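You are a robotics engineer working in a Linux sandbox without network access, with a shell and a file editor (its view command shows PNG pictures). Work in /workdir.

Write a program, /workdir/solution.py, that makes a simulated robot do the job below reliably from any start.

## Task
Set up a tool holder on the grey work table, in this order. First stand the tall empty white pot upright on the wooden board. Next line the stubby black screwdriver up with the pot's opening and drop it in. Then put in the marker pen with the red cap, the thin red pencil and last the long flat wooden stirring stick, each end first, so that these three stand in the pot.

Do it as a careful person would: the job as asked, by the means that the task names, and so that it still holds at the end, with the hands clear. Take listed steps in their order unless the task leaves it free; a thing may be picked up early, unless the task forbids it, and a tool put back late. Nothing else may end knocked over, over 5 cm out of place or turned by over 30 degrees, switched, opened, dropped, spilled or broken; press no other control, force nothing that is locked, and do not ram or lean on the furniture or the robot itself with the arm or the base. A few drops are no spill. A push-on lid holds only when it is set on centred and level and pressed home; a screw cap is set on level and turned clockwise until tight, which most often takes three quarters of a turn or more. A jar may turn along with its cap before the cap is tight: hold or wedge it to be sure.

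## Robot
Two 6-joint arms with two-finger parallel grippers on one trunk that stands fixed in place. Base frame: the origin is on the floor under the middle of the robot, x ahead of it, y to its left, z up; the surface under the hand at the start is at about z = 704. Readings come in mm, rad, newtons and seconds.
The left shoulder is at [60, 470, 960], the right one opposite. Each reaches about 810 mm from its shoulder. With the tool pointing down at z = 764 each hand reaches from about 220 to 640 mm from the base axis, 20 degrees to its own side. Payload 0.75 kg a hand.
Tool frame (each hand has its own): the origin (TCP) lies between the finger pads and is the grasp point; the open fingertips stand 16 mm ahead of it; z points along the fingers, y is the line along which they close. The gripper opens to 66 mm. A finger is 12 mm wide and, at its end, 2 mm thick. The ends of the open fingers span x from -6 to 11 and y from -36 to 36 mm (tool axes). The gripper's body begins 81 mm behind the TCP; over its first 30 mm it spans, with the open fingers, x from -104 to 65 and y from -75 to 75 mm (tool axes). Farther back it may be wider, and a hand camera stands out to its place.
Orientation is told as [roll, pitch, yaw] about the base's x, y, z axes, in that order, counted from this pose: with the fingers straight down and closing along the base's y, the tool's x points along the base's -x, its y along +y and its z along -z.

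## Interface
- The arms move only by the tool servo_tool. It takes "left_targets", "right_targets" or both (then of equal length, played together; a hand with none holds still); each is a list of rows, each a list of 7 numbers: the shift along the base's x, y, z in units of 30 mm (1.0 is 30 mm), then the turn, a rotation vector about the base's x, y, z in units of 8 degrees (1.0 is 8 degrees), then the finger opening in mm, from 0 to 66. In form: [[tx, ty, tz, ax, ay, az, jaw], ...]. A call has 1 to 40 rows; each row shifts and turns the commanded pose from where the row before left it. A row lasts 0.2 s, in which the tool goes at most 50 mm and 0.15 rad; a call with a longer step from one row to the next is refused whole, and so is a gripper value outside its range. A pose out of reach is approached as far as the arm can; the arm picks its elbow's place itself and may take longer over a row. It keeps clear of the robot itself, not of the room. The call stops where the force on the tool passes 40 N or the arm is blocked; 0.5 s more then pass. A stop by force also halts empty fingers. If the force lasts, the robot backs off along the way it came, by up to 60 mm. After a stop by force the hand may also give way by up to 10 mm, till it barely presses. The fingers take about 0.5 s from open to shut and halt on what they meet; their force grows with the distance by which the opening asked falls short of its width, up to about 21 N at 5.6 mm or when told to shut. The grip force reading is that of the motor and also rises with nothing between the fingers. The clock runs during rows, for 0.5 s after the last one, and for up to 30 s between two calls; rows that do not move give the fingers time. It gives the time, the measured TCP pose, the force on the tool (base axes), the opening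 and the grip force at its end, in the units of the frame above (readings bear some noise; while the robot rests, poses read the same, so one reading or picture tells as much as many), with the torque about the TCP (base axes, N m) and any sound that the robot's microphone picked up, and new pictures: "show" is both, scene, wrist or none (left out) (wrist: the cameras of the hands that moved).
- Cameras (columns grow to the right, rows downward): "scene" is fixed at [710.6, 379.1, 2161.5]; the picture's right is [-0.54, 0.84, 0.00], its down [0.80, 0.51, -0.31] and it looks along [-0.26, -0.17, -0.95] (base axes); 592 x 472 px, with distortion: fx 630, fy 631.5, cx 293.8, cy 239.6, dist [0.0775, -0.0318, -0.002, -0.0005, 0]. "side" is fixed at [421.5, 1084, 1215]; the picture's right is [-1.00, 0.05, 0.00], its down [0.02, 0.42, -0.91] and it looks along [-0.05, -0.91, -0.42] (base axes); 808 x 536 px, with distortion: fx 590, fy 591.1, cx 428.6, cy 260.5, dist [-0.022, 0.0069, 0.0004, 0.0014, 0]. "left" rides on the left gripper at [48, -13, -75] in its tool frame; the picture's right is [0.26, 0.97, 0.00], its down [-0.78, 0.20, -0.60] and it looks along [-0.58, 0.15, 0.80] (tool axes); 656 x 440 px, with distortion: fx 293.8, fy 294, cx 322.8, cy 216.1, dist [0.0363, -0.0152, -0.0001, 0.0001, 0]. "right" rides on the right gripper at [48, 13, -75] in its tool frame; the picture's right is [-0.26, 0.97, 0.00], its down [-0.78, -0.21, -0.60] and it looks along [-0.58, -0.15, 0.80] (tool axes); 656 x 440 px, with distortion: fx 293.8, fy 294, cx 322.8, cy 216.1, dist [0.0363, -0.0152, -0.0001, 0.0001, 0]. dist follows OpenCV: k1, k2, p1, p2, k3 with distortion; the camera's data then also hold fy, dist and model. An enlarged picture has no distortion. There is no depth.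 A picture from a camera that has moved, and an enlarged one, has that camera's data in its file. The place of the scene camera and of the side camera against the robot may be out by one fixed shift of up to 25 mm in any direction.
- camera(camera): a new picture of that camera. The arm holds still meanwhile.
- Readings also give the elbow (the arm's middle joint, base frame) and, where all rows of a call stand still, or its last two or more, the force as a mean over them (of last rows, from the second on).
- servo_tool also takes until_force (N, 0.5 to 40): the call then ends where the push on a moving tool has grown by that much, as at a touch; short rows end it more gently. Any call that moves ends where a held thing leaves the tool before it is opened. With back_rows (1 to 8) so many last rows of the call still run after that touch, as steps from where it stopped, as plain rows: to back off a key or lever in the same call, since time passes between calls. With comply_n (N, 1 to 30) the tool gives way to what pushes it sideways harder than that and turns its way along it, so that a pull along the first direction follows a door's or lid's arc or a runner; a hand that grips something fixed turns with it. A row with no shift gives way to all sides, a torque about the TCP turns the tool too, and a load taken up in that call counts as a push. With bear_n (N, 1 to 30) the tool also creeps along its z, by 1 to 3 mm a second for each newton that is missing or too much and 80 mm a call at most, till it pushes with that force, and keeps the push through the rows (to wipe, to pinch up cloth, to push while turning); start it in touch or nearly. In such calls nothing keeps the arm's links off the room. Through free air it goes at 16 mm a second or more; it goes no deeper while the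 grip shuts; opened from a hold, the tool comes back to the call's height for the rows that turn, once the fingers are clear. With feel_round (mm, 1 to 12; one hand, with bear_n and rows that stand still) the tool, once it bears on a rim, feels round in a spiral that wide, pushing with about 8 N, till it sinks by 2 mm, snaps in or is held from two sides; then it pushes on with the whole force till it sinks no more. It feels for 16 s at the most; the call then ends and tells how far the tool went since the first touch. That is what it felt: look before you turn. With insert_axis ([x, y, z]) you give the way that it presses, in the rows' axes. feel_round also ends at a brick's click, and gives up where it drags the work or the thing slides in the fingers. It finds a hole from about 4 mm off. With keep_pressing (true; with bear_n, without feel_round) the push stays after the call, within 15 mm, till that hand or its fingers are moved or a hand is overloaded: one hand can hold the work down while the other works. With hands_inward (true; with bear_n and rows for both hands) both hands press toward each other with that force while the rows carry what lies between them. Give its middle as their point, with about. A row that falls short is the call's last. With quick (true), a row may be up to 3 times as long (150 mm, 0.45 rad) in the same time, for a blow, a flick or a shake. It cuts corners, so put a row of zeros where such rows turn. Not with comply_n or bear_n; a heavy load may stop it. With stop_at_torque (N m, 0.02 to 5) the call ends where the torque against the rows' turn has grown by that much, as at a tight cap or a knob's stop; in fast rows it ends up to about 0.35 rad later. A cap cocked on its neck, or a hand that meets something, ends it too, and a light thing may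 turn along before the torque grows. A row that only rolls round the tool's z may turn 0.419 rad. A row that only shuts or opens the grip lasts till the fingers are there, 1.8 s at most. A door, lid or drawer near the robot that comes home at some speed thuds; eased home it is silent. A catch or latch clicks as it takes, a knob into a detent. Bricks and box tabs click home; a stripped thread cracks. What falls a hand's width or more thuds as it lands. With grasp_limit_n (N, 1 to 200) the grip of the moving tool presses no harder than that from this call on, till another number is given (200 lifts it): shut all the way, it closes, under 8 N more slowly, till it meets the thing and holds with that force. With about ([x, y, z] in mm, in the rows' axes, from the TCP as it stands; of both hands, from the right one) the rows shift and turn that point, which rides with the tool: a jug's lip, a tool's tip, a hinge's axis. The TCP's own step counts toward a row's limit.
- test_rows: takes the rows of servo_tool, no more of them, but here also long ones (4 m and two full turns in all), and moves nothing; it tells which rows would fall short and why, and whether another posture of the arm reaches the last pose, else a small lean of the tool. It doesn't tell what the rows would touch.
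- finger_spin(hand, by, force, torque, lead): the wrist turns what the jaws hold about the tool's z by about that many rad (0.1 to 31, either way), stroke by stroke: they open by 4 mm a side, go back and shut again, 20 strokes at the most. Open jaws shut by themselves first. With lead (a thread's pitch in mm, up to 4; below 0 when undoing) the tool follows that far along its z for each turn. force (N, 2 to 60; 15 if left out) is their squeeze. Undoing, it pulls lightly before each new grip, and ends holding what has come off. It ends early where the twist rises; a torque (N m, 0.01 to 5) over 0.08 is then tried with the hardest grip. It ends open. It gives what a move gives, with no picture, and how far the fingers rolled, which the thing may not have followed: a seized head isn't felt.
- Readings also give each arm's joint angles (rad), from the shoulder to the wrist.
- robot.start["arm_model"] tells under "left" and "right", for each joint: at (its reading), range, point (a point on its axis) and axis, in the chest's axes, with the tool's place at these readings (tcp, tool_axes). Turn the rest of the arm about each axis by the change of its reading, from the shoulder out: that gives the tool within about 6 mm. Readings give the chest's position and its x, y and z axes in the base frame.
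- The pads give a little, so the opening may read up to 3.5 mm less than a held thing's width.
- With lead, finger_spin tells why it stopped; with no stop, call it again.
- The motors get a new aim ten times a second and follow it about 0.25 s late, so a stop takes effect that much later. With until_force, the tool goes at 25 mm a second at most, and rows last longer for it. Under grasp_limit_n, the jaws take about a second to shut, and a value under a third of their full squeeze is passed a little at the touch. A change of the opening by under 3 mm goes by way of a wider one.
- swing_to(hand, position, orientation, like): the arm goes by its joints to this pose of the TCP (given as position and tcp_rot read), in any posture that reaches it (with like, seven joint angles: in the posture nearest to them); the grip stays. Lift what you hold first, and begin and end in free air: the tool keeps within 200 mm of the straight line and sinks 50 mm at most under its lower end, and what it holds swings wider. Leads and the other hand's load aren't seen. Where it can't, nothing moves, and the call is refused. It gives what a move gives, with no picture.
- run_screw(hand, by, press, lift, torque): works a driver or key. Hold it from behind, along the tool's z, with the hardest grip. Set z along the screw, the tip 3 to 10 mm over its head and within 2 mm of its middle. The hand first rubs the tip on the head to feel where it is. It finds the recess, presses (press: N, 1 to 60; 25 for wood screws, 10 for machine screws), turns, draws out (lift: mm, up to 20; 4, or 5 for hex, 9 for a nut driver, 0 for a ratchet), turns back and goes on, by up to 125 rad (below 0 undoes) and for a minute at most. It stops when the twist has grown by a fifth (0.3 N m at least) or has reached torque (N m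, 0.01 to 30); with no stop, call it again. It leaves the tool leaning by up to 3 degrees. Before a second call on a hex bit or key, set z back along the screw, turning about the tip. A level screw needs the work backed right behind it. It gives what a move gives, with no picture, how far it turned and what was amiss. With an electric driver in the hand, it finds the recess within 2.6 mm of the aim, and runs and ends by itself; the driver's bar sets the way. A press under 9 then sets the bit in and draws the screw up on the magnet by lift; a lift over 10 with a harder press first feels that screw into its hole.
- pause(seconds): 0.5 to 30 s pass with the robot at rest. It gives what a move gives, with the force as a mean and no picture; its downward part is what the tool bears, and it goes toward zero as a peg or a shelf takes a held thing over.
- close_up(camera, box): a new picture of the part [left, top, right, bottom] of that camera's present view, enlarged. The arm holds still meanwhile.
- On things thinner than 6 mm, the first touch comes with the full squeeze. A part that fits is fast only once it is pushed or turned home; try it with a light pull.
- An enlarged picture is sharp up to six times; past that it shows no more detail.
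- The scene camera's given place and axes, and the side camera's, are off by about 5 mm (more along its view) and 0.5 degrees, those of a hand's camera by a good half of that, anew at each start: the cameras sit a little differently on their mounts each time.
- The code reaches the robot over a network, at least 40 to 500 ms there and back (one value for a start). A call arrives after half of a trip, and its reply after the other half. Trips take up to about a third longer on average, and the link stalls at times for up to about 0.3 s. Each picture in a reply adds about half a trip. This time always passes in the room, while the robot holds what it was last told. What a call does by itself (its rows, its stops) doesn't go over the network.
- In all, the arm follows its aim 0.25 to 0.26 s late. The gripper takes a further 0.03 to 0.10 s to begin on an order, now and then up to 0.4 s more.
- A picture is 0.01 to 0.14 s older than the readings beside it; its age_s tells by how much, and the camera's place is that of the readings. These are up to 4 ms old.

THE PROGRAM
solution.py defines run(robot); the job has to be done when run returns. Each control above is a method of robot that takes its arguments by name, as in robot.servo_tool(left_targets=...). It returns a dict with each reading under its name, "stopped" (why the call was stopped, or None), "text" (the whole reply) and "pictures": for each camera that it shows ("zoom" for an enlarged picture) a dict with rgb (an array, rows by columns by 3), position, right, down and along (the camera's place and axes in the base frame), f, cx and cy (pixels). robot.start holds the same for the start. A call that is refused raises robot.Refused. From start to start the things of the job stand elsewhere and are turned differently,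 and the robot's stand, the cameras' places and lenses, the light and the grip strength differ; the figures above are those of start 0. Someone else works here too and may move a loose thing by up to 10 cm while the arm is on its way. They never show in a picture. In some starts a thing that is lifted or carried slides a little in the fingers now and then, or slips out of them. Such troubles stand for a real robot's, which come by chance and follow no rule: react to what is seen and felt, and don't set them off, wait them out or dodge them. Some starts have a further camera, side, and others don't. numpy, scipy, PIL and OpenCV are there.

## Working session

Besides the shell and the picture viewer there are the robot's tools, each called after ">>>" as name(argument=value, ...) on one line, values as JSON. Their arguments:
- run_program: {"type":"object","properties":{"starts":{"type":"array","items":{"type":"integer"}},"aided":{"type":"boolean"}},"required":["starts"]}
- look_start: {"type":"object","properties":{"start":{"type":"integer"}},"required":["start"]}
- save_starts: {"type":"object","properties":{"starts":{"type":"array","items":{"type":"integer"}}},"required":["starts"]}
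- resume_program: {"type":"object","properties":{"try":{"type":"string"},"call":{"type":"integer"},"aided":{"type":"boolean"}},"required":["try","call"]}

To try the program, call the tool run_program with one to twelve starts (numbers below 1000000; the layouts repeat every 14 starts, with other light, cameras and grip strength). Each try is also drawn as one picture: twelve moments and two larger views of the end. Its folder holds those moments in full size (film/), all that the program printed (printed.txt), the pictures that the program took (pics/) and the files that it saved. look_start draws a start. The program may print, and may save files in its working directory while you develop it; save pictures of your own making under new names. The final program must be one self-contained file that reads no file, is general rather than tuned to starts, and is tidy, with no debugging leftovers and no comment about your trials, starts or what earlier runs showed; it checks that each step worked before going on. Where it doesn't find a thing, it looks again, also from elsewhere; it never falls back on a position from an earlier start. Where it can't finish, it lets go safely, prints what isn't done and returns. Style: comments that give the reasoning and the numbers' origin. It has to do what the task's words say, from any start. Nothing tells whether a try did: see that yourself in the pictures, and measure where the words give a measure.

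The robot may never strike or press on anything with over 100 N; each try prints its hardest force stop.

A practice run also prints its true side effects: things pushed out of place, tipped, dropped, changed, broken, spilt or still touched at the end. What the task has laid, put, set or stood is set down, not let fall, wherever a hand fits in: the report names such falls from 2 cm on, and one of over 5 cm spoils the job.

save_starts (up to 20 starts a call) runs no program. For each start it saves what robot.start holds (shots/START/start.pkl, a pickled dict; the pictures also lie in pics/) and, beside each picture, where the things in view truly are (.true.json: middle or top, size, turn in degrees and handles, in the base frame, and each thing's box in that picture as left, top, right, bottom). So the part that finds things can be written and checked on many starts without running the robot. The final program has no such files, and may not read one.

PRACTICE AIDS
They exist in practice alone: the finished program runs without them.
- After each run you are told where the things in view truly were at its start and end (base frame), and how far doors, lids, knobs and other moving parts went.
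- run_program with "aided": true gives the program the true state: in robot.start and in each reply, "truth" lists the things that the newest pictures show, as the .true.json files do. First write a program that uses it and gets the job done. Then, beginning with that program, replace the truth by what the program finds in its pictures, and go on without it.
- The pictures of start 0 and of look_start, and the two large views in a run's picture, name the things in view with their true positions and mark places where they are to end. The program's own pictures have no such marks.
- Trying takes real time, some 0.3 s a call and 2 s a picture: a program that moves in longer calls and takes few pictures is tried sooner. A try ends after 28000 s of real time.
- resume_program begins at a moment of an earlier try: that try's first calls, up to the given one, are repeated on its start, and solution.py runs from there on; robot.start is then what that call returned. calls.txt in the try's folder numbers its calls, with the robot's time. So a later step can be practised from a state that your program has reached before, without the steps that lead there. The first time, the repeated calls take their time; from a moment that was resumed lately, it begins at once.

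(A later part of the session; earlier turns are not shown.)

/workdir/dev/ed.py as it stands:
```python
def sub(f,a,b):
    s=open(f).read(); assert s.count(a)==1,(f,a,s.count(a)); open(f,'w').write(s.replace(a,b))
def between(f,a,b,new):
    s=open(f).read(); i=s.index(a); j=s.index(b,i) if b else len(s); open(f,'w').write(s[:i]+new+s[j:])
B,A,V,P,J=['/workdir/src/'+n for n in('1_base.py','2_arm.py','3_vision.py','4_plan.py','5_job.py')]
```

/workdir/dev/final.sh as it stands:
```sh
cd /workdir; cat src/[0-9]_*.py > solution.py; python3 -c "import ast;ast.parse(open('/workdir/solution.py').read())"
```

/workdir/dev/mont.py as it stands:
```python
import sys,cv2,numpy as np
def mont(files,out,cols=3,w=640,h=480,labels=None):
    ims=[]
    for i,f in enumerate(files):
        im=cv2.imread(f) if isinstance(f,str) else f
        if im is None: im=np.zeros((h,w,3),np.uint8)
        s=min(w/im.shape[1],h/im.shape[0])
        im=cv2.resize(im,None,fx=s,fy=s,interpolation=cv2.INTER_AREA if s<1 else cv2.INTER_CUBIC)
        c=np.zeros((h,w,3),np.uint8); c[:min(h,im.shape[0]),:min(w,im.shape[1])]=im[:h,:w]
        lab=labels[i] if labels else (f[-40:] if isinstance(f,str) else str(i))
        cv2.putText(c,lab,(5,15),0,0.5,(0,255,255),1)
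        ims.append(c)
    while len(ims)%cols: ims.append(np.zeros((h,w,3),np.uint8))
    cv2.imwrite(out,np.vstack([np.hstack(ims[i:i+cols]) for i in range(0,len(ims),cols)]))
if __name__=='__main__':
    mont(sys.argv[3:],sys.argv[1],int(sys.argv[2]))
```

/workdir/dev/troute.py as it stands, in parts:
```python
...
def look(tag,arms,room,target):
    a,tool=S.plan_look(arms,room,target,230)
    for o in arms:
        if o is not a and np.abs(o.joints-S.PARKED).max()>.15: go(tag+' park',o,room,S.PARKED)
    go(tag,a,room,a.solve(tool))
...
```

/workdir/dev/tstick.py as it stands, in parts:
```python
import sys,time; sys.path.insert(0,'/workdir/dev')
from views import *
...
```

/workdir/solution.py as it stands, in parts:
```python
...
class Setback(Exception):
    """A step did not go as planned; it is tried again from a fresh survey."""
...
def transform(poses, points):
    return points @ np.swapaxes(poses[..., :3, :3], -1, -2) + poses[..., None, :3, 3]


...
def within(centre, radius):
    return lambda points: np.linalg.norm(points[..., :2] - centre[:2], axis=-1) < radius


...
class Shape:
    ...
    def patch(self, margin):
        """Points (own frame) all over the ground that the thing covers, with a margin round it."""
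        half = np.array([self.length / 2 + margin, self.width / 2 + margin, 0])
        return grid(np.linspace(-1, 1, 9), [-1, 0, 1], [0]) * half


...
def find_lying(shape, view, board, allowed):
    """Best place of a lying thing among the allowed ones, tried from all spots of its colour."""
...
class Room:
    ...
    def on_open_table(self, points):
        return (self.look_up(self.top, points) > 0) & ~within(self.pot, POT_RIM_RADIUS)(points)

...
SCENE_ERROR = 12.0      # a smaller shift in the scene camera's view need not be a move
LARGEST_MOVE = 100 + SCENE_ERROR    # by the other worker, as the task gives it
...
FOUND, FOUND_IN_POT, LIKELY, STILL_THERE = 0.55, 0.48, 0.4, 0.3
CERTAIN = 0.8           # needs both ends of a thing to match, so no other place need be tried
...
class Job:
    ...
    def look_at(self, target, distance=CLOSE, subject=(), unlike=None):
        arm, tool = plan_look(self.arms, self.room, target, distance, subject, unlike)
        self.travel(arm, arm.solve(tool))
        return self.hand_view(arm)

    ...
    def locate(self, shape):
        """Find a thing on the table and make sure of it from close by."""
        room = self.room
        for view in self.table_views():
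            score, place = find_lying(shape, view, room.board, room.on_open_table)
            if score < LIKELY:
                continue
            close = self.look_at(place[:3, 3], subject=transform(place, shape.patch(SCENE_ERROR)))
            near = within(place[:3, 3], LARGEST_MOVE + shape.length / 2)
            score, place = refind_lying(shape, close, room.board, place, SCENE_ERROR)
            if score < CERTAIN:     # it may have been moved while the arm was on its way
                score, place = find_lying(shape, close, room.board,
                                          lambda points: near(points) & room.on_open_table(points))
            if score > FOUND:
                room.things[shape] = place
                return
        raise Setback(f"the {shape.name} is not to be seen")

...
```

View /tmp/m.png

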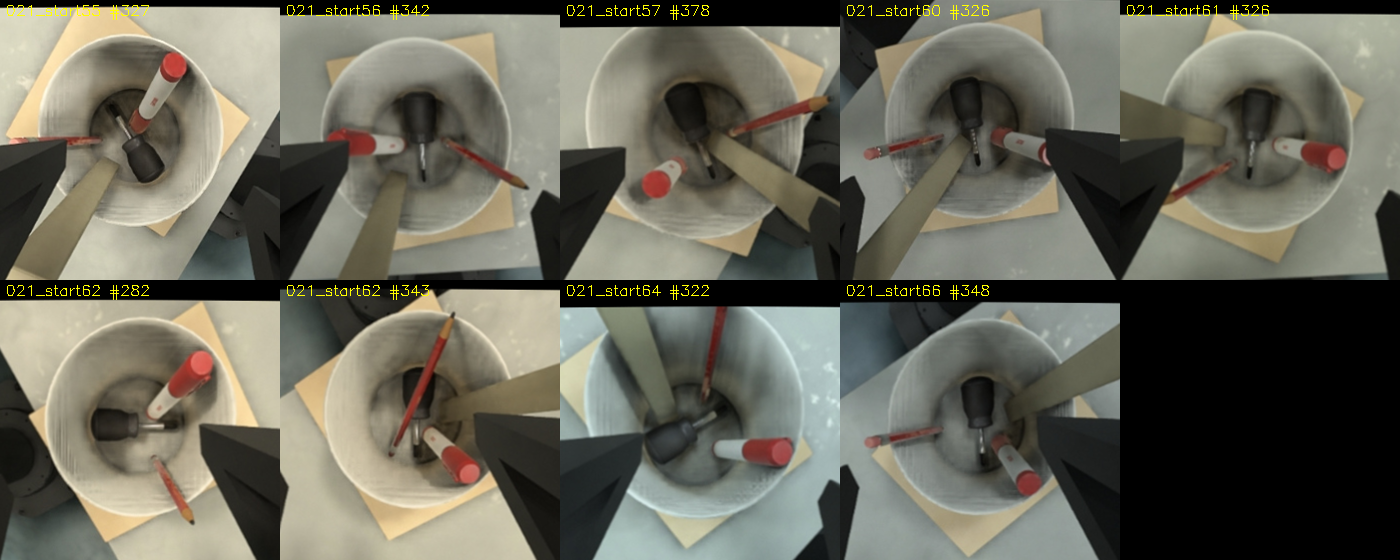

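```bash
cd /workdir; sh dev/final.sh; python3 dev/lint.py; diff bak/final_017.py solution.py | grep '^>' | cut -c3- | head -150; grep -n -i "truth\|pickle\|open(\|trial run\|start [0-9]\|DEV\|note(" solution.py
```

```text
unused global run
unused function run
    release_jaw: float = 0.0    # lets it go: 6 mm of play a side within the pot, 15 above it
    def patch(self, margin):
        """Points (own frame) all over the ground that the thing covers, with a margin round it."""
        half = np.array([self.length / 2 + margin, self.width / 2 + margin, 0])
        return grid(np.linspace(-1, 1, 9), [-1, 0, 1], [0]) * half

# It always goes in tip first; the backward slants only serve to fetch it from a tight spot.
    slants=(35, 25, 44, 14, 0, -20, -35), release_jaw=48)
    profile=((-59, 59, 9),), grip=51, slants=(38, 31, 45, 24, 16, 5), release_jaw=32)
    profile=((-82, 82, 4),), grip=62, slants=(30, 22, 38, 45, 13, 4), release_jaw=38)
    profile=((-112, 112, 11),), grip=65, slants=(22, 30, 13, 38, 4), release_jaw=52)
def fingers_in_view(jaw):
    """The parts that show in the hand's own camera: the front two thirds of each finger."""
    return np.array([b for b in finger_blocks(jaw) if b[:, 2].min() > -60])


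        picture = robot.start["pictures"][side]
        self.camera_mount = np.linalg.inv(self.tool) @ camera_pose(picture)
        self.outlook = View(picture, self.camera_mount, fingers_in_view(OPEN))      # tool frame
    def set_jaw(self, jaw, step=np.inf):
        """Open or shut at rest, by `step` mm a row at the most."""
        rows = int(abs(jaw - self.opening) / step) + 1
    def shows(self, points):
        """The share of each set of points that is in sight."""
        return self.sample(self.seen, self.project(points), 0).mean(axis=-1)

    middle, axis = poses[:, :3, 3], poses[:, :3, 0]
    # A round thing shows its width square to the sight line.
    square = np.cross(axis, unit(middle - view.camera[:3, 3]))
    across = poses[:, :3, 1] if shape is BOARD_SHAPE else unit(square)
    # Seen end on, to within some 6 degrees, all marks fall on one spot and prove nothing.
    return total * ramp(np.linalg.norm(square, axis=1), 0.04, 0.12)
    def from_holder(self, points):
        """Distance from the pot and all that stands in it."""
        contents = [self.from_thing(shape, points) for shape in filter(self.in_pot, TOOLS)]
        return np.minimum.reduce([self.from_pot(points)] + contents)

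    """Joint waypoints to a goal: direct if clear, else raised or turned aside at either end.
    and the corners that they cut. Next to an end that is tighter, the gap only has to grow. The
    pot tips easily, so its gap is judged on its own and no other tight spot can excuse it.
    detours = grid([0, -0.25, 0.25], [0, -0.1, -0.2, -0.35, -0.55], [0], [0], [0], [0])
    routes = []
    for pair in sorted(product(detours, repeat=2), key=lambda pair: np.abs(pair).sum()):
        corners = np.array([arm.joints, arm.joints + pair[0], goal + pair[1], goal])
        gaps = np.stack([np.minimum(room.clearance(swept), room.headroom(swept).min(axis=1)),
                         room.from_holder(swept).min(axis=1)], -1)
        way = np.r_[0, np.cumsum(way)][:, None]
def plan_look(arms, room, target, distance, subject, unlike):
    """Arm and tool pose for a look at the target from above, if asked turned against a view.

    The fingers are kept from hiding the subject's points, as far as the arm's reach allows.
    """
    options, subject = [], np.vstack([target, *subject])
        hidden = 1 - arm.outlook.shows(transform(np.linalg.inv(tools), subject))
        costs += 10 * hidden + (oblique / 0.35) ** 2 + 0.3 * detour.max(axis=1) + farther / 100
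    hand = grip.arm.hand_points(grip.shape.release_jaw, 11)
    patch = transform(spots, shape.patch(26))
CERTAIN = 0.8           # needs both ends of a thing to match, so no other place need be tried
        self.lifted = []                # each thing once for every try to put it in
        fingers = transform(arm.tool, fingers_in_view(arm.opening))
        return View(picture, camera, fingers, self.room.board)
    def look_at(self, target, distance=CLOSE, subject=(), unlike=None):
        arm, tool = plan_look(self.arms, self.room, target, distance, subject, unlike)
        in_sight = view.shows(room.pot + POT_HEIGHT * UP + POT_RIM_RADIUS * heading(circle(36)))
        arm.set_jaw(POT_JAW, 11)
            if score < LIKELY:
                continue
            close = self.look_at(place[:3, 3], subject=transform(place, shape.patch(SCENE_ERROR)))
            near = within(place[:3, 3], LARGEST_MOVE + shape.length / 2)
            score, place = refind_lying(shape, close, room.board, place, SCENE_ERROR)
            if score < CERTAIN:     # it may have been moved while the arm was on its way
            if score > FOUND:
                room.things[shape] = place
                return
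        self.lifted.append(shape)
        arm.set_jaw(shape.release_jaw, 5)
        # On top of the screwdriver it stops 12 to 33 mm short. A slide in the fingers or a poor
        # height can look like the smaller of these, so each further try is judged more leniently.
        if left > min(8 + 4 * self.lifted.count(grip.shape), 22):
                arm.set_jaw(max(arm.jaw, min(arm.opening + 12, OPEN)), 5)
```

```bash
cd /workdir; cat > /tmp/e.py <<'E'
import sys; sys.path.insert(0,'/workdir/dev')
from ed import *
between(J,'''            if score < LIKELY:
                continue''','''        raise Setback(f"the {shape.name} is not to be seen")''','''            # Moved while the arm was on its way, it may lie behind a finger and need a second look.
            for wanted in (CERTAIN, FOUND):
                if score < LIKELY:
                    break
                ground = transform(place, shape.patch(SCENE_ERROR))
                close = self.look_at(place[:3, 3], subject=ground)
                near = within(place[:3, 3], LARGEST_MOVE + shape.length / 2)
                score, place = find_lying(shape, close, room.board,
                                          lambda points: near(points) & room.on_open_table(points))
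                if score > wanted:
                    room.things[shape] = place
                    return
''')
sub(J,"CERTAIN = 0.8           # needs both ends of a thing to match, so no other place need be tried","CERTAIN = 0.9           # only reached when the whole thing shows")
E
python3 /tmp/e.py; sh dev/final.sh; python3 dev/lint.py; cp solution.py bak/final_022.py; cp -r src bak/src_022; sed -n '/def locate/,/def pick_up/p' solution.py
```

```text
unused global run
unused function run
    def locate(self, shape):
        """Find a thing on the table and make sure of it from close by."""
        room = self.room
        for view in self.table_views():
            score, place = find_lying(shape, view, room.board, room.on_open_table)
            # Moved while the arm was on its way, it may lie behind a finger and need a second look.
            for wanted in (CERTAIN, FOUND):
                if score < LIKELY:
                    break
                ground = transform(place, shape.patch(SCENE_ERROR))
                close = self.look_at(place[:3, 3], subject=ground)
                near = within(place[:3, 3], LARGEST_MOVE + shape.length / 2)
                score, place = find_lying(shape, close, room.board,
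                                          lambda points: near(points) & room.on_open_table(points))
                if score > wanted:
                    room.things[shape] = place
                    return
        raise Setback(f"the {shape.name} is not to be seen")

    def pick_up(self, grip):
```

>>> run_program(starts=[68,69,70,71,72,73,74,75,76,77,78,79])

```text
start 68: the program ran to its end; ended at 379 s after 310 calls; force stops 0; side effects: none; picture: runs/022_start68/film.png
truly, at the start (base frame, mm): mixing pot middle [424.0, 144.0, 769.0], turned -7.0 degrees; sample board middle [462.0, -81.0, 710.0], turned -18.0 degrees; stubby screwdriver middle [424.0, -487.0, 720.0], turned 55.0 degrees; marker pen middle [332.0, -227.0, 713.0], turned -180.0 degrees; pencil middle [351.0, -327.0, 708.0], turned 13.0 degrees; stirring stick middle [325.0, 360.0, 708.0], turned 57.0 degrees
truly, at the end (base frame, mm): mixing pot middle [453.0, -75.0, 781.0], turned 31.0 degrees; sample board middle [462.0, -81.0, 710.0], turned -18.0 degrees; stubby screwdriver middle [452.0, -74.0, 736.0], turned 5.0 degrees; marker pen middle [489.0, -94.0, 787.0], turned 156.0 degrees; pencil middle [452.0, -25.0, 804.0], turned 92.0 degrees; stirring stick middle [455.0, -131.0, 838.0], turned -64.0 degrees; lifter lever middle [359.0, -650.0, 766.0], turned to 48.0 degrees (shut 48.0, open 0.0); suction lifter middle [380.0, -650.0, 760.0], turned -90.0 degrees
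truly, parts that move: lifter lever turns from 48 (shut) to 0 (open) degrees: 48 at the start, 48 to 48 on the way, 48 at the end

start 69: the program ran to its end; ended at 355 s after 314 calls; force stops 0; side effects: none; picture: runs/022_start69/film.png
truly, at the start (base frame, mm): mixing pot middle [375.0, 244.0, 769.0], turned -174.0 degrees; sample board middle [400.0, 47.0, 710.0], turned 173.0 degrees; stubby screwdriver middle [352.0, -345.0, 720.0], turned -112.0 degrees; marker pen middle [355.0, -146.0, 713.0], turned -47.0 degrees; pencil middle [343.0, -235.0, 708.0], turned -8.0 degrees; stirring stick middle [458.0, 413.0, 708.0], turned 29.0 degrees
truly, at the end (base frame, mm): mixing pot middle [393.0, 53.0, 781.0], turned -170.0 degrees; sample board middle [400.0, 47.0, 710.0], turned 173.0 degrees; stubby screwdriver middle [386.0, 50.0, 736.0], turned -29.0 degrees; marker pen middle [418.0, 79.0, 787.0], turned -139.0 degrees; pencil middle [379.0, 4.0, 805.0], turned -108.0 degrees; stirring stick middle [404.0, 110.0, 839.0], turned -121.0 degrees; lifter lever middle [359.0, -600.0, 766.0], turned to 48.0 degrees (shut 48.0, open 0.0); suction lifter middle [380.0, -600.0, 760.0], turned -90.0 degrees
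truly, parts that move: lifter lever turns from 48 (shut) to 0 (open) degrees: 48 at the start, 48 to 48 on the way, 48 at the end

start 70: the program ran to its end; ended at 371 s after 305 calls; force stops 0; side effects: none; picture: runs/022_start70/film.png
truly, at the start (base frame, mm): mixing pot middle [526.0, 339.0, 769.0], turned 16.0 degrees; sample board middle [458.0, 29.0, 710.0], turned -172.0 degrees; stubby screwdriver middle [353.0, -187.0, 720.0], turned -175.0 degrees; marker pen middle [364.0, -133.0, 713.0], turned 176.0 degrees; pencil middle [505.0, -195.0, 708.0], turned -170.0 degrees; stirring stick middle [466.0, 543.0, 708.0], turned -21.0 degrees
truly, at the end (base frame, mm): mixing pot middle [474.0, 28.0, 781.0], turned 15.0 degrees; sample board middle [458.0, 29.0, 710.0], turned -172.0 degrees; stubby screwdriver middle [482.0, 24.0, 734.0], turned -147.0 degrees; marker pen middle [463.0, 66.0, 787.0], turned 98.0 degrees; pencil middle [462.0, -20.0, 804.0], turned -95.0 degrees; stirring stick middle [518.0, -8.0, 840.0], turned 147.0 degrees; lifter lever middle [409.0, -700.0, 766.0], turned to 48.0 degrees (shut 48.0, open 0.0); suction lifter middle [430.0, -700.0, 760.0], turned -90.0 degrees
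truly, parts that move: lifter lever turns from 48 (shut) to 0 (open) degrees: 48 at the start, 48 to 48 on the way, 48 at the end

start 71: the program ran to its end; ended at 364 s after 316 calls; force stops 0; side effects: none; picture: runs/022_start71/film.png
truly, at the start (base frame, mm): mixing pot middle [471.0, 279.0, 769.0], turned -174.0 degrees; sample board middle [389.0, 36.0, 710.0], turned 98.0 degrees; stubby screwdriver middle [377.0, -335.0, 720.0], turned 61.0 degrees; marker pen middle [430.0, -120.0, 713.0], turned 0.0 degrees; pencil middle [512.0, -280.0, 708.0], turned -144.0 degrees; stirring stick middle [519.0, 475.0, 708.0], turned 123.0 degrees
truly, at the end (base frame, mm): mixing pot middle [380.0, 46.0, 781.0], turned -171.0 degrees; sample board middle [389.0, 36.0, 710.0], turned 98.0 degrees; stubby screwdriver middle [373.0, 41.0, 736.0], turned -26.0 degrees; marker pen middle [411.0, 65.0, 787.0], turned -146.0 degrees; pencil middle [369.0, 7.0, 800.0], turned -113.0 degrees; stirring stick middle [369.0, 23.0, 820.0], turned -100.0 degrees; lifter lever middle [409.0, -700.0, 766.0], turned to 48.0 degrees (shut 48.0, open 0.0); suction lifter middle [430.0, -700.0, 760.0], turned -90.0 degrees
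truly, parts that move: lifter lever turns from 48 (shut) to 0 (open) degrees: 48 at the start, 48 to 48 on the way, 48 at the end

start 72: the program ran to its end; ended at 240 s after 182 calls; force stops 0; side effects: none; picture: runs/022_start72/film.png
truly, at the start (base frame, mm): mixing pot middle [365.0, 486.0, 769.0], turned 38.0 degrees; sample board middle [381.0, 100.0, 710.0], turned 66.0 degrees; stubby screwdriver middle [510.0, -226.0, 720.0], turned -4.0 degrees; marker pen middle [402.0, -93.0, 713.0], turned -14.0 degrees; pencil middle [307.0, -186.0, 708.0], turned 24.0 degrees; stirring stick middle [393.0, 610.0, 708.0], turned 2.0 degrees
truly, at the end (base frame, mm): mixing pot middle [378.0, 108.0, 781.0], turned 37.0 degrees; sample board middle [381.0, 100.0, 710.0], turned 66.0 degrees; stubby screwdriver middle [510.0, -226.0, 720.0], turned -4.0 degrees; marker pen middle [402.0, -93.0, 713.0], turned -14.0 degrees; pencil middle [307.0, -186.0, 708.0], turned 24.0 degrees; stirring stick middle [393.0, 610.0, 708.0], turned 2.0 degrees; lifter lever middle [358.0, -600.0, 766.0], turned to 48.0 degrees (shut 48.0, open 0.0); suction lifter middle [380.0, -600.0, 760.0], turned -90.0 degrees
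truly, parts that move: lifter lever turns from 48 (shut) to 0 (open) degrees: 48 at the start, 48 to 48 on the way, 48 at the end
Setback while putting in the screwdriver: no grip on the screwdriver is within reach
Setback while putting in the screwdriver: no grip on the screwdriver is within reach
Setback while putting in the screwdriver: no grip on the screwdriver is within reach
Setback while putting in the screwdriver: no grip on the screwdriver is within reach
Setback while putting in the screwdriver: no grip on the screwdriver is within reach
Setback while putting in the screwdriver: no grip on the screwdriver is within reach
Setback while putting in the screwdriver: no grip on the screwdriver is within reach
Setback while putting in the screwdriver: no grip on the screwdriver is within reach
Not done: putting in the screwdriver; putting in the marker; putting in the pencil; putting in the stick

start 73: the program ran to its end; ended at 617 s after 585 calls; force stops 0; side effects: none; picture: runs/022_start73/film.png
truly, at the start (base frame, mm): mixing pot middle [403.0, 213.0, 769.0], turned -82.0 degrees; sample board middle [415.0, -41.0, 710.0], turned 17.0 degrees; stubby screwdriver middle [451.0, -349.0, 720.0], turned -22.0 degrees; marker pen middle [585.0, -186.0, 713.0], turned 77.0 degrees; pencil middle [427.0, -245.0, 708.0], turned 144.0 degrees; stirring stick middle [438.0, 470.0, 708.0], turned -101.0 degrees
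truly, at the end (base frame, mm): mixing pot middle [421.0, -33.0, 781.0], turned -81.0 degrees; sample board middle [415.0, -41.0, 710.0], turned 16.0 degrees; stubby screwdriver middle [435.0, -42.0, 733.0], turned -127.0 degrees; marker pen middle [585.0, -186.0, 713.0], turned 77.0 degrees; pencil middle [427.0, -245.0, 708.0], turned 144.0 degrees; stirring stick middle [438.0, 470.0, 708.0], turned -101.0 degrees; lifter lever middle [409.0, -650.0, 766.0], turned to 48.0 degrees (shut 48.0, open 0.0); suction lifter middle [430.0, -650.0, 760.0], turned -90.0 degrees
truly, parts that move: lifter lever turns from 48 (shut) to 0 (open) degrees: 48 at the start, 48 to 48 on the way, 48 at the end
Setback while putting in the screwdriver: the screwdriver is not to be seen in the pot
Setback while putting in the screwdriver: the screwdriver is not to be seen
Setback while putting in the screwdriver: the screwdriver is not to be seen
Setback while putting in the screwdriver: the screwdriver is not to be seen
Setback while putting in the screwdriver: the screwdriver is not to be seen
Setback while putting in the screwdriver: the screwdriver is not to be seen
Setback while putting in the screwdriver: the screwdriver is not to be seen
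Setback while putting in the screwdriver: the screwdriver is not to be seen
Not done: putting in the screwdriver; putting in the marker; putting in the pencil; putting in the stick

start 74: the program ran to its end; ended at 383 s after 327 calls; force stops 0; side effects: none; picture: runs/022_start74/film.png
truly, at the start (base frame, mm): mixing pot middle [333.0, 179.0, 769.0], turned -178.0 degrees; sample board middle [381.0, -52.0, 710.0], turned 147.0 degrees; stubby screwdriver middle [312.0, -480.0, 720.0], turned -143.0 degrees; marker pen middle [509.0, -245.0, 713.0], turned 21.0 degrees; pencil middle [476.0, -419.0, 708.0], turned -69.0 degrees; stirring stick middle [439.0, 316.0, 708.0], turned -164.0 degrees
truly, at the end (base frame, mm): mixing pot middle [379.0, -47.0, 781.0], turned -176.0 degrees; sample board middle [381.0, -52.0, 710.0], turned 147.0 degrees; stubby screwdriver middle [373.0, -49.0, 736.0], turned -31.0 degrees; marker pen middle [409.0, -37.0, 787.0], turned 10.0 degrees; pencil middle [378.0, 2.0, 804.0], turned -88.0 degrees; stirring stick middle [382.0, -105.0, 839.0], turned -86.0 degrees
truly, parts that move: lifter lever turns from 48 (shut) to 0 (open) degrees: 48 at the start, 48 to 48 on the way, 48 at the end
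Setback while standing the pot on the board: the pot is not where it was

start 75: the program ran to its end; ended at 374 s after 318 calls; force stops 0; side effects: none; picture: runs/022_start75/film.png
truly, at the start (base frame, mm): mixing pot middle [431.0, 372.0, 769.0], turned 57.0 degrees; sample board middle [465.0, 92.0, 710.0], turned -28.0 degrees; stubby screwdriver middle [465.0, -342.0, 720.0], turned -4.0 degrees; marker pen middle [380.0, -97.0, 713.0], turned 156.0 degrees; pencil middle [446.0, -285.0, 708.0], turned 175.0 degrees; stirring stick middle [397.0, 521.0, 708.0], turned 6.0 degrees
truly, at the end (base frame, mm): mixing pot middle [467.0, 84.0, 781.0], turned 50.0 degrees; sample board middle [465.0, 92.0, 710.0], turned -28.0 degrees; stubby screwdriver middle [467.0, 82.0, 734.0], turned 173.0 degrees; marker pen middle [470.0, 88.0, 768.0], turned 31.0 degrees; pencil middle [456.0, 77.0, 786.0], turned -94.0 degrees; stirring stick middle [479.0, 140.0, 839.0], turned 76.0 degrees; lifter lever middle [408.0, -700.0, 766.0], turned to 48.0 degrees (shut 48.0, open 0.0); suction lifter middle [430.0, -700.0, 760.0], turned -90.0 degrees
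truly, parts that move: lifter lever turns from 48 (shut) to 0 (open) degrees: 48 at the start, 48 to 48 on the way, 48 at the end

start 76: the program ran to its end; ended at 490 s after 356 calls; force stops 0; side effects: none; picture: runs/022_start76/film.png
truly, at the start (base frame, mm): mixing pot middle [486.0, 91.0, 769.0], turned 78.0 degrees; sample board middle [407.0, -137.0, 710.0], turned 2.0 degrees; stubby screwdriver middle [476.0, -505.0, 720.0], turned -133.0 degrees; marker pen middle [555.0, -293.0, 713.0], turned 162.0 degrees; pencil middle [361.0, -325.0, 708.0], turned -144.0 degrees; stirring stick middle [482.0, 283.0, 708.0], turned 10.0 degrees
truly, at the end (base frame, mm): mixing pot middle [405.0, -136.0, 781.0], turned 77.0 degrees; sample board middle [407.0, -137.0, 710.0], turned 2.0 degrees; stubby screwdriver middle [404.0, -141.0, 736.0], turned 103.0 degrees; marker pen middle [450.0, -127.0, 788.0], turned 14.0 degrees; pencil middle [353.0, -138.0, 805.0], turned -161.0 degrees; stirring stick middle [416.0, -81.0, 840.0], turned -90.0 degrees; lifter lever middle [409.0, -650.0, 766.0], turned to 48.0 degrees (shut 48.0, open 0.0); suction lifter middle [430.0, -650.0, 760.0], turned -90.0 degrees
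truly, parts that move: lifter lever turns from 48 (shut) to 0 (open) degrees: 48 at the start, 48 to 48 on the way, 48 at the end

start 77: the program ran to its end; ended at 384 s after 311 calls; force stops 0; side effects: none; picture: runs/022_start77/film.png
truly, at the start (base frame, mm): mixing pot middle [418.0, 339.0, 769.0], turned 97.0 degrees; sample board middle [345.0, 134.0, 710.0], turned 170.0 degrees; stubby screwdriver middle [305.0, -129.0, 720.0], turned -103.0 degrees; marker pen middle [389.0, -24.0, 713.0], turned 171.0 degrees; pencil middle [474.0, -193.0, 708.0], turned -103.0 degrees; stirring stick middle [359.0, 495.0, 708.0], turned -11.0 degrees
truly, at the end (base frame, mm): mixing pot middle [350.0, 144.0, 781.0], turned 100.0 degrees; sample board middle [345.0, 134.0, 710.0], turned 170.0 degrees; stubby screwdriver middle [350.0, 150.0, 736.0], turned -130.0 degrees; marker pen middle [311.0, 133.0, 787.0], turned -165.0 degrees; pencil middle [364.0, 93.0, 805.0], turned -55.0 degrees; stirring stick middle [403.0, 130.0, 838.0], turned 0.0 degrees; lifter lever middle [358.0, -600.0, 766.0], turned to 48.0 degrees (shut 48.0, open 0.0); suction lifter middle [380.0, -600.0, 760.0], turned -90.0 degrees
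truly, parts that move: lifter lever turns from 48 (shut) to 0 (open) degrees: 48 at the start, 48 to 48 on the way, 48 at the end
Setback while standing the pot on the board: the pot is not where it was

start 78: the program ran to its end; ended at 378 s after 319 calls; force stops 0; side effects: none; picture: runs/022_start78/film.png
truly, at the start (base frame, mm): mixing pot middle [427.0, 238.0, 769.0], turned 2.0 degrees; sample board middle [550.0, 37.0, 710.0], turned -12.0 degrees; stubby screwdriver middle [390.0, -435.0, 720.0], turned 63.0 degrees; marker pen middle [458.0, -258.0, 713.0], turned 177.0 degrees; pencil middle [463.0, -198.0, 708.0], turned 5.0 degrees; stirring stick middle [550.0, 337.0, 708.0], turned -1.0 degrees
truly, at the end (base frame, mm): mixing pot middle [546.0, 44.0, 781.0], turned -11.0 degrees; sample board middle [550.0, 37.0, 710.0], turned -12.0 degrees; stubby screwdriver middle [544.0, 51.0, 736.0], turned -127.0 degrees; marker pen middle [505.0, 33.0, 787.0], turned -164.0 degrees; pencil middle [568.0, -3.0, 805.0], turned 125.0 degrees; stirring stick middle [602.0, 44.0, 840.0], turned 166.0 degrees; lifter lever middle [459.0, -700.0, 766.0], turned to 48.0 degrees (shut 48.0, open 0.0); suction lifter middle [480.0, -700.0, 760.0], turned -90.0 degrees
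truly, parts that move: lifter lever turns from 48 (shut) to 0 (open) degrees: 48 at the start, 48 to 48 on the way, 48 at the end

start 79: the program ran to its end; ended at 443 s after 388 calls; force stops 1, the hardest at 40 N; side effects: none; picture: runs/022_start79/film.png
truly, at the start (base frame, mm): mixing pot middle [460.0, 213.0, 769.0], turned -131.0 degrees; sample board middle [442.0, -13.0, 710.0], turned 4.0 degrees; stubby screwdriver middle [335.0, -377.0, 720.0], turned -41.0 degrees; marker pen middle [554.0, -194.0, 713.0], turned -62.0 degrees; pencil middle [365.0, -202.0, 708.0], turned -49.0 degrees; stirring stick middle [411.0, 364.0, 708.0], turned -8.0 degrees
truly, at the end (base frame, mm): mixing pot middle [445.0, -32.0, 781.0], turned -136.0 degrees; sample board middle [442.0, -13.0, 710.0], turned 4.0 degrees; stubby screwdriver middle [443.0, -39.0, 737.0], turned 128.0 degrees; marker pen middle [454.0, 1.0, 786.0], turned 76.0 degrees; pencil middle [407.0, -69.0, 805.0], turned 47.0 degrees; stirring stick middle [501.0, -36.0, 839.0], turned -12.0 degrees
truly, parts that move: lifter lever turns from 48 (shut) to 0 (open) degrees: 48 at the start, 48 to 48 on the way, 48 at the end
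Setback while putting in the marker: stopped in row 2 (right hand): the force on the tool passed its limit at 40 N (the readings are from after the stop); the commanded pose is now the measured one
```

```bash
cd /workdir; ls runs/022_start72 runs/022_start72/pics | head -80; cat dev/replay.py | head -40; tail -5 runs/022_start72/calls.txt | cut -c1-250
```

```text
runs/022_start72:
calls.txt
film
film.png
pics
printed.txt
solution.py

runs/022_start72/pics:
000_left.json
000_left.png
000_right.json
000_right.png
000_scene.json
000_scene.png
000_side.json
000_side.png
007_scene.json
007_scene.png
012_left.json
012_left.png
015_left.json
015_left.png
020_left.json
020_left.png
025_left.json
025_left.png
030_left.json
030_left.png
034_left.json
034_left.png
042_right.json
042_right.png
046_right.json
046_right.png
051_right.json
051_right.png
054_right.json
054_right.png
058_right.json
058_right.png
062_right.json
062_right.png
067_scene.json
067_scene.png
068_zoom.json
068_zoom.png
069_scene.json
069_scene.png
072_left.json
072_left.png
077_left.json
077_left.png
094_zoom.json
094_zoom.png
114_left.json
114_left.png
119_scene.json
119_scene.png
125_left.json
125_left.png
127_left.json
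127_left.png
132_scene.json
132_scene.png
136_left.json
136_left.png
139_left.json
139_left.png
143_scene.json
143_scene.png
148_left.json
148_left.png
151_left.json
151_left.png
155_scene.json
155_scene.png
159_left.json
159_left.png
160_left.json
import sys,pickle
log,V=pickle.load(open('/workdir/runs/%s/log.pkl'%sys.argv[1],'rb')); a,b=map(int,sys.argv[2:4])
calls=[]
for n,k,r in log[a:b]:
    if n=='servo_tool':
        (key,rows),=k.items()
        for i in range(0,len(rows),4): calls.append((n,{key:rows[i:i+4]}))
    elif n=='swing_to' and 'refused' not in r: calls.append((n,k))
print('resume at call',sum('refused' not in r for _,_,r in log[:a])-1)
open('/workdir/solution.py','w').write('''CALLS=%r
def run(robot):
    last={}
    for n,k in CALLS:
        r=getattr(robot,n)(**k); h=k.get('hand') or list(k)[0].split('_')[0]
        c=robot.camera(camera='scene'); out=[]
        for t in c['truth']:
            if any(w in t['name'] for w in('mixing pot','screwdriver','pen','stick')):
                key=(tuple(int(x) for x in t['centre']),t.get('yaw'),t.get('tilt'),t.get('foot_top_z'))
                if last.get(t['name'])!=key: out.append('%%s %%s'%%(t['name'].split()[-1],key)); last[t['name']]=key
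        print(r[h+'_position'],r[h+'_ft_force'],*out)
'''%calls)
178 234.0 s swing_to
179 234.2 s camera
180 236.6 s swing_to
181 238.1 s swing_to
182 239.6 s swing_to
```

View /workdir/runs/022_start72/film.png

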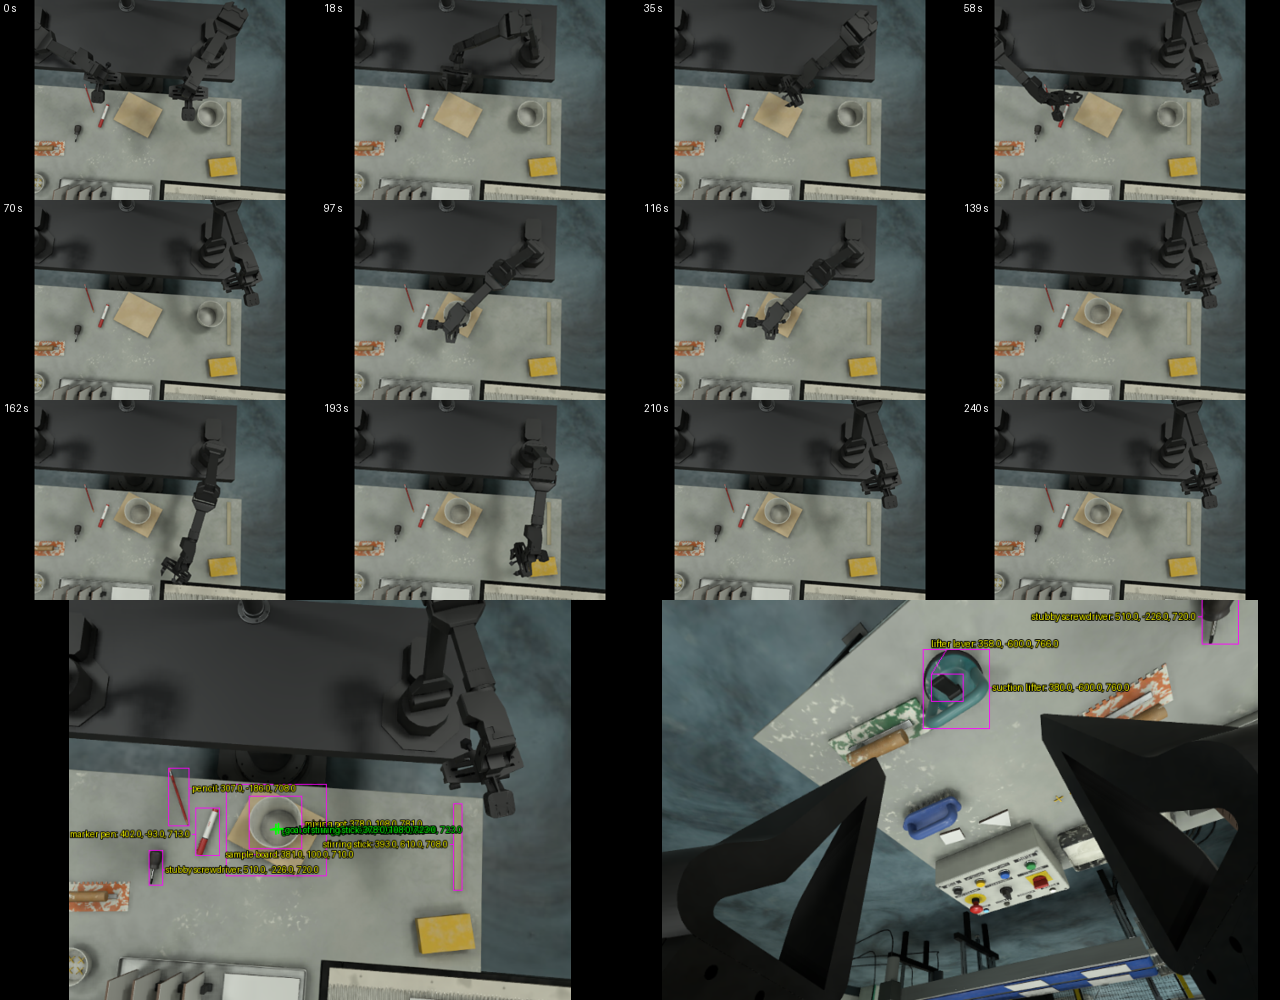

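```bash
cd /workdir; cat dev/common.py; cat runs/022_start72/pics/119_scene.json; echo; cat runs/022_start72/pics/125_left.json; python3 dev/mont.py /tmp/m.png 3 runs/022_start72/pics/{119_scene,125_left,127_left,136_left,139_left,151_left}.png
```

```text
import pickle,json,glob,os,sys,numpy as np,cv2
sys.path.insert(0,'/workdir/dev'); sys.path.insert(0,'/workdir')
from mont import mont
np.set_printoptions(precision=2,suppress=True,linewidth=160)
def load(s):
    d=pickle.load(open(f'/workdir/shots/{s}/start.pkl','rb'))
    T={}
    for f in glob.glob(f'/workdir/shots/{s}/pics/*.true.json'):
        for t in json.load(open(f))['things']: T[t['name']]=t
    return d,T
def proj(p,X):
    X=np.atleast_2d(X)-p['position']; R=np.array([p['right'],p['down'],p['along']])
    c=X@R.T; x=c[:,0]/c[:,2]; y=c[:,1]/c[:,2]
    k=p.get('dist'); 
    if k is not None:
        r=x*x+y*y; g=1+k[0]*r+k[1]*r*r+k[4]*r**3
        x,y=x*g+2*k[2]*x*y+k[3]*(r+2*x*x),y*g+k[2]*(r+2*y*y)+2*k[3]*x*y
    return np.c_[p['f']*x+p['cx'],p.get('fy',p['f'])*y+p['cy']]
def rect(t,z=None):
    a=np.radians(t['yaw']); u=np.array([np.cos(a),np.sin(a),0]); v=np.array([-u[1],u[0],0]); c=np.array(t['centre'],float)
    if z is not None: c[2]=z
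    return np.array([c+u*i*t['size'][0]/2+v*j*t['size'][1]/2 for i,j in((1,1),(-1,1),(-1,-1),(1,-1))])
def circ(c,r,z,n=48):
    a=np.linspace(0,2*np.pi,n); return np.c_[c[0]+r*np.cos(a),c[1]+r*np.sin(a),np.full(n,z)]
def draw(p,T):
    im=p['rgb'][:,:,::-1].copy()
    for n,t in T.items():
        if n=='mixing pot': L=[circ(t['centre'],66.5,t['foot_top_z'][1])]
        elif n=='sample board': L=[rect(t,716)]
        elif 'size' in t: L=[rect(t)]
        else: continue
        for P in L: cv2.polylines(im,[(proj(p,P)*16).astype(np.int32)],True,(255,0,255),1,cv2.LINE_AA,4)
    return im
{"position": [548.8, 224.9, 2216.2], "right": [-0.0763, 0.9971, 0.0], "down": [0.9819, 0.0752, -0.1741], "along": [-0.1735, -0.0133, -0.9847], "f": 630.0, "cx": 293.8, "cy": 239.6, "fy": 631.5, "dist": [0.0775, -0.0318, -0.002, -0.0005, 0], "model": "radial", "age_s": 0.127}
{"position": [708.3, 319.6, 925.4], "right": [-0.5766, -0.8028, 0.1518], "down": [-0.8167, 0.5721, -0.0765], "along": [-0.0255, -0.1681, -0.9855], "f": 293.8, "cx": 322.8, "cy": 216.1, "fy": 294.0, "dist": [0.0363, -0.0152, -0.0001, 0.0001, 0], "model": "radial", "age_s": 0.114}
```

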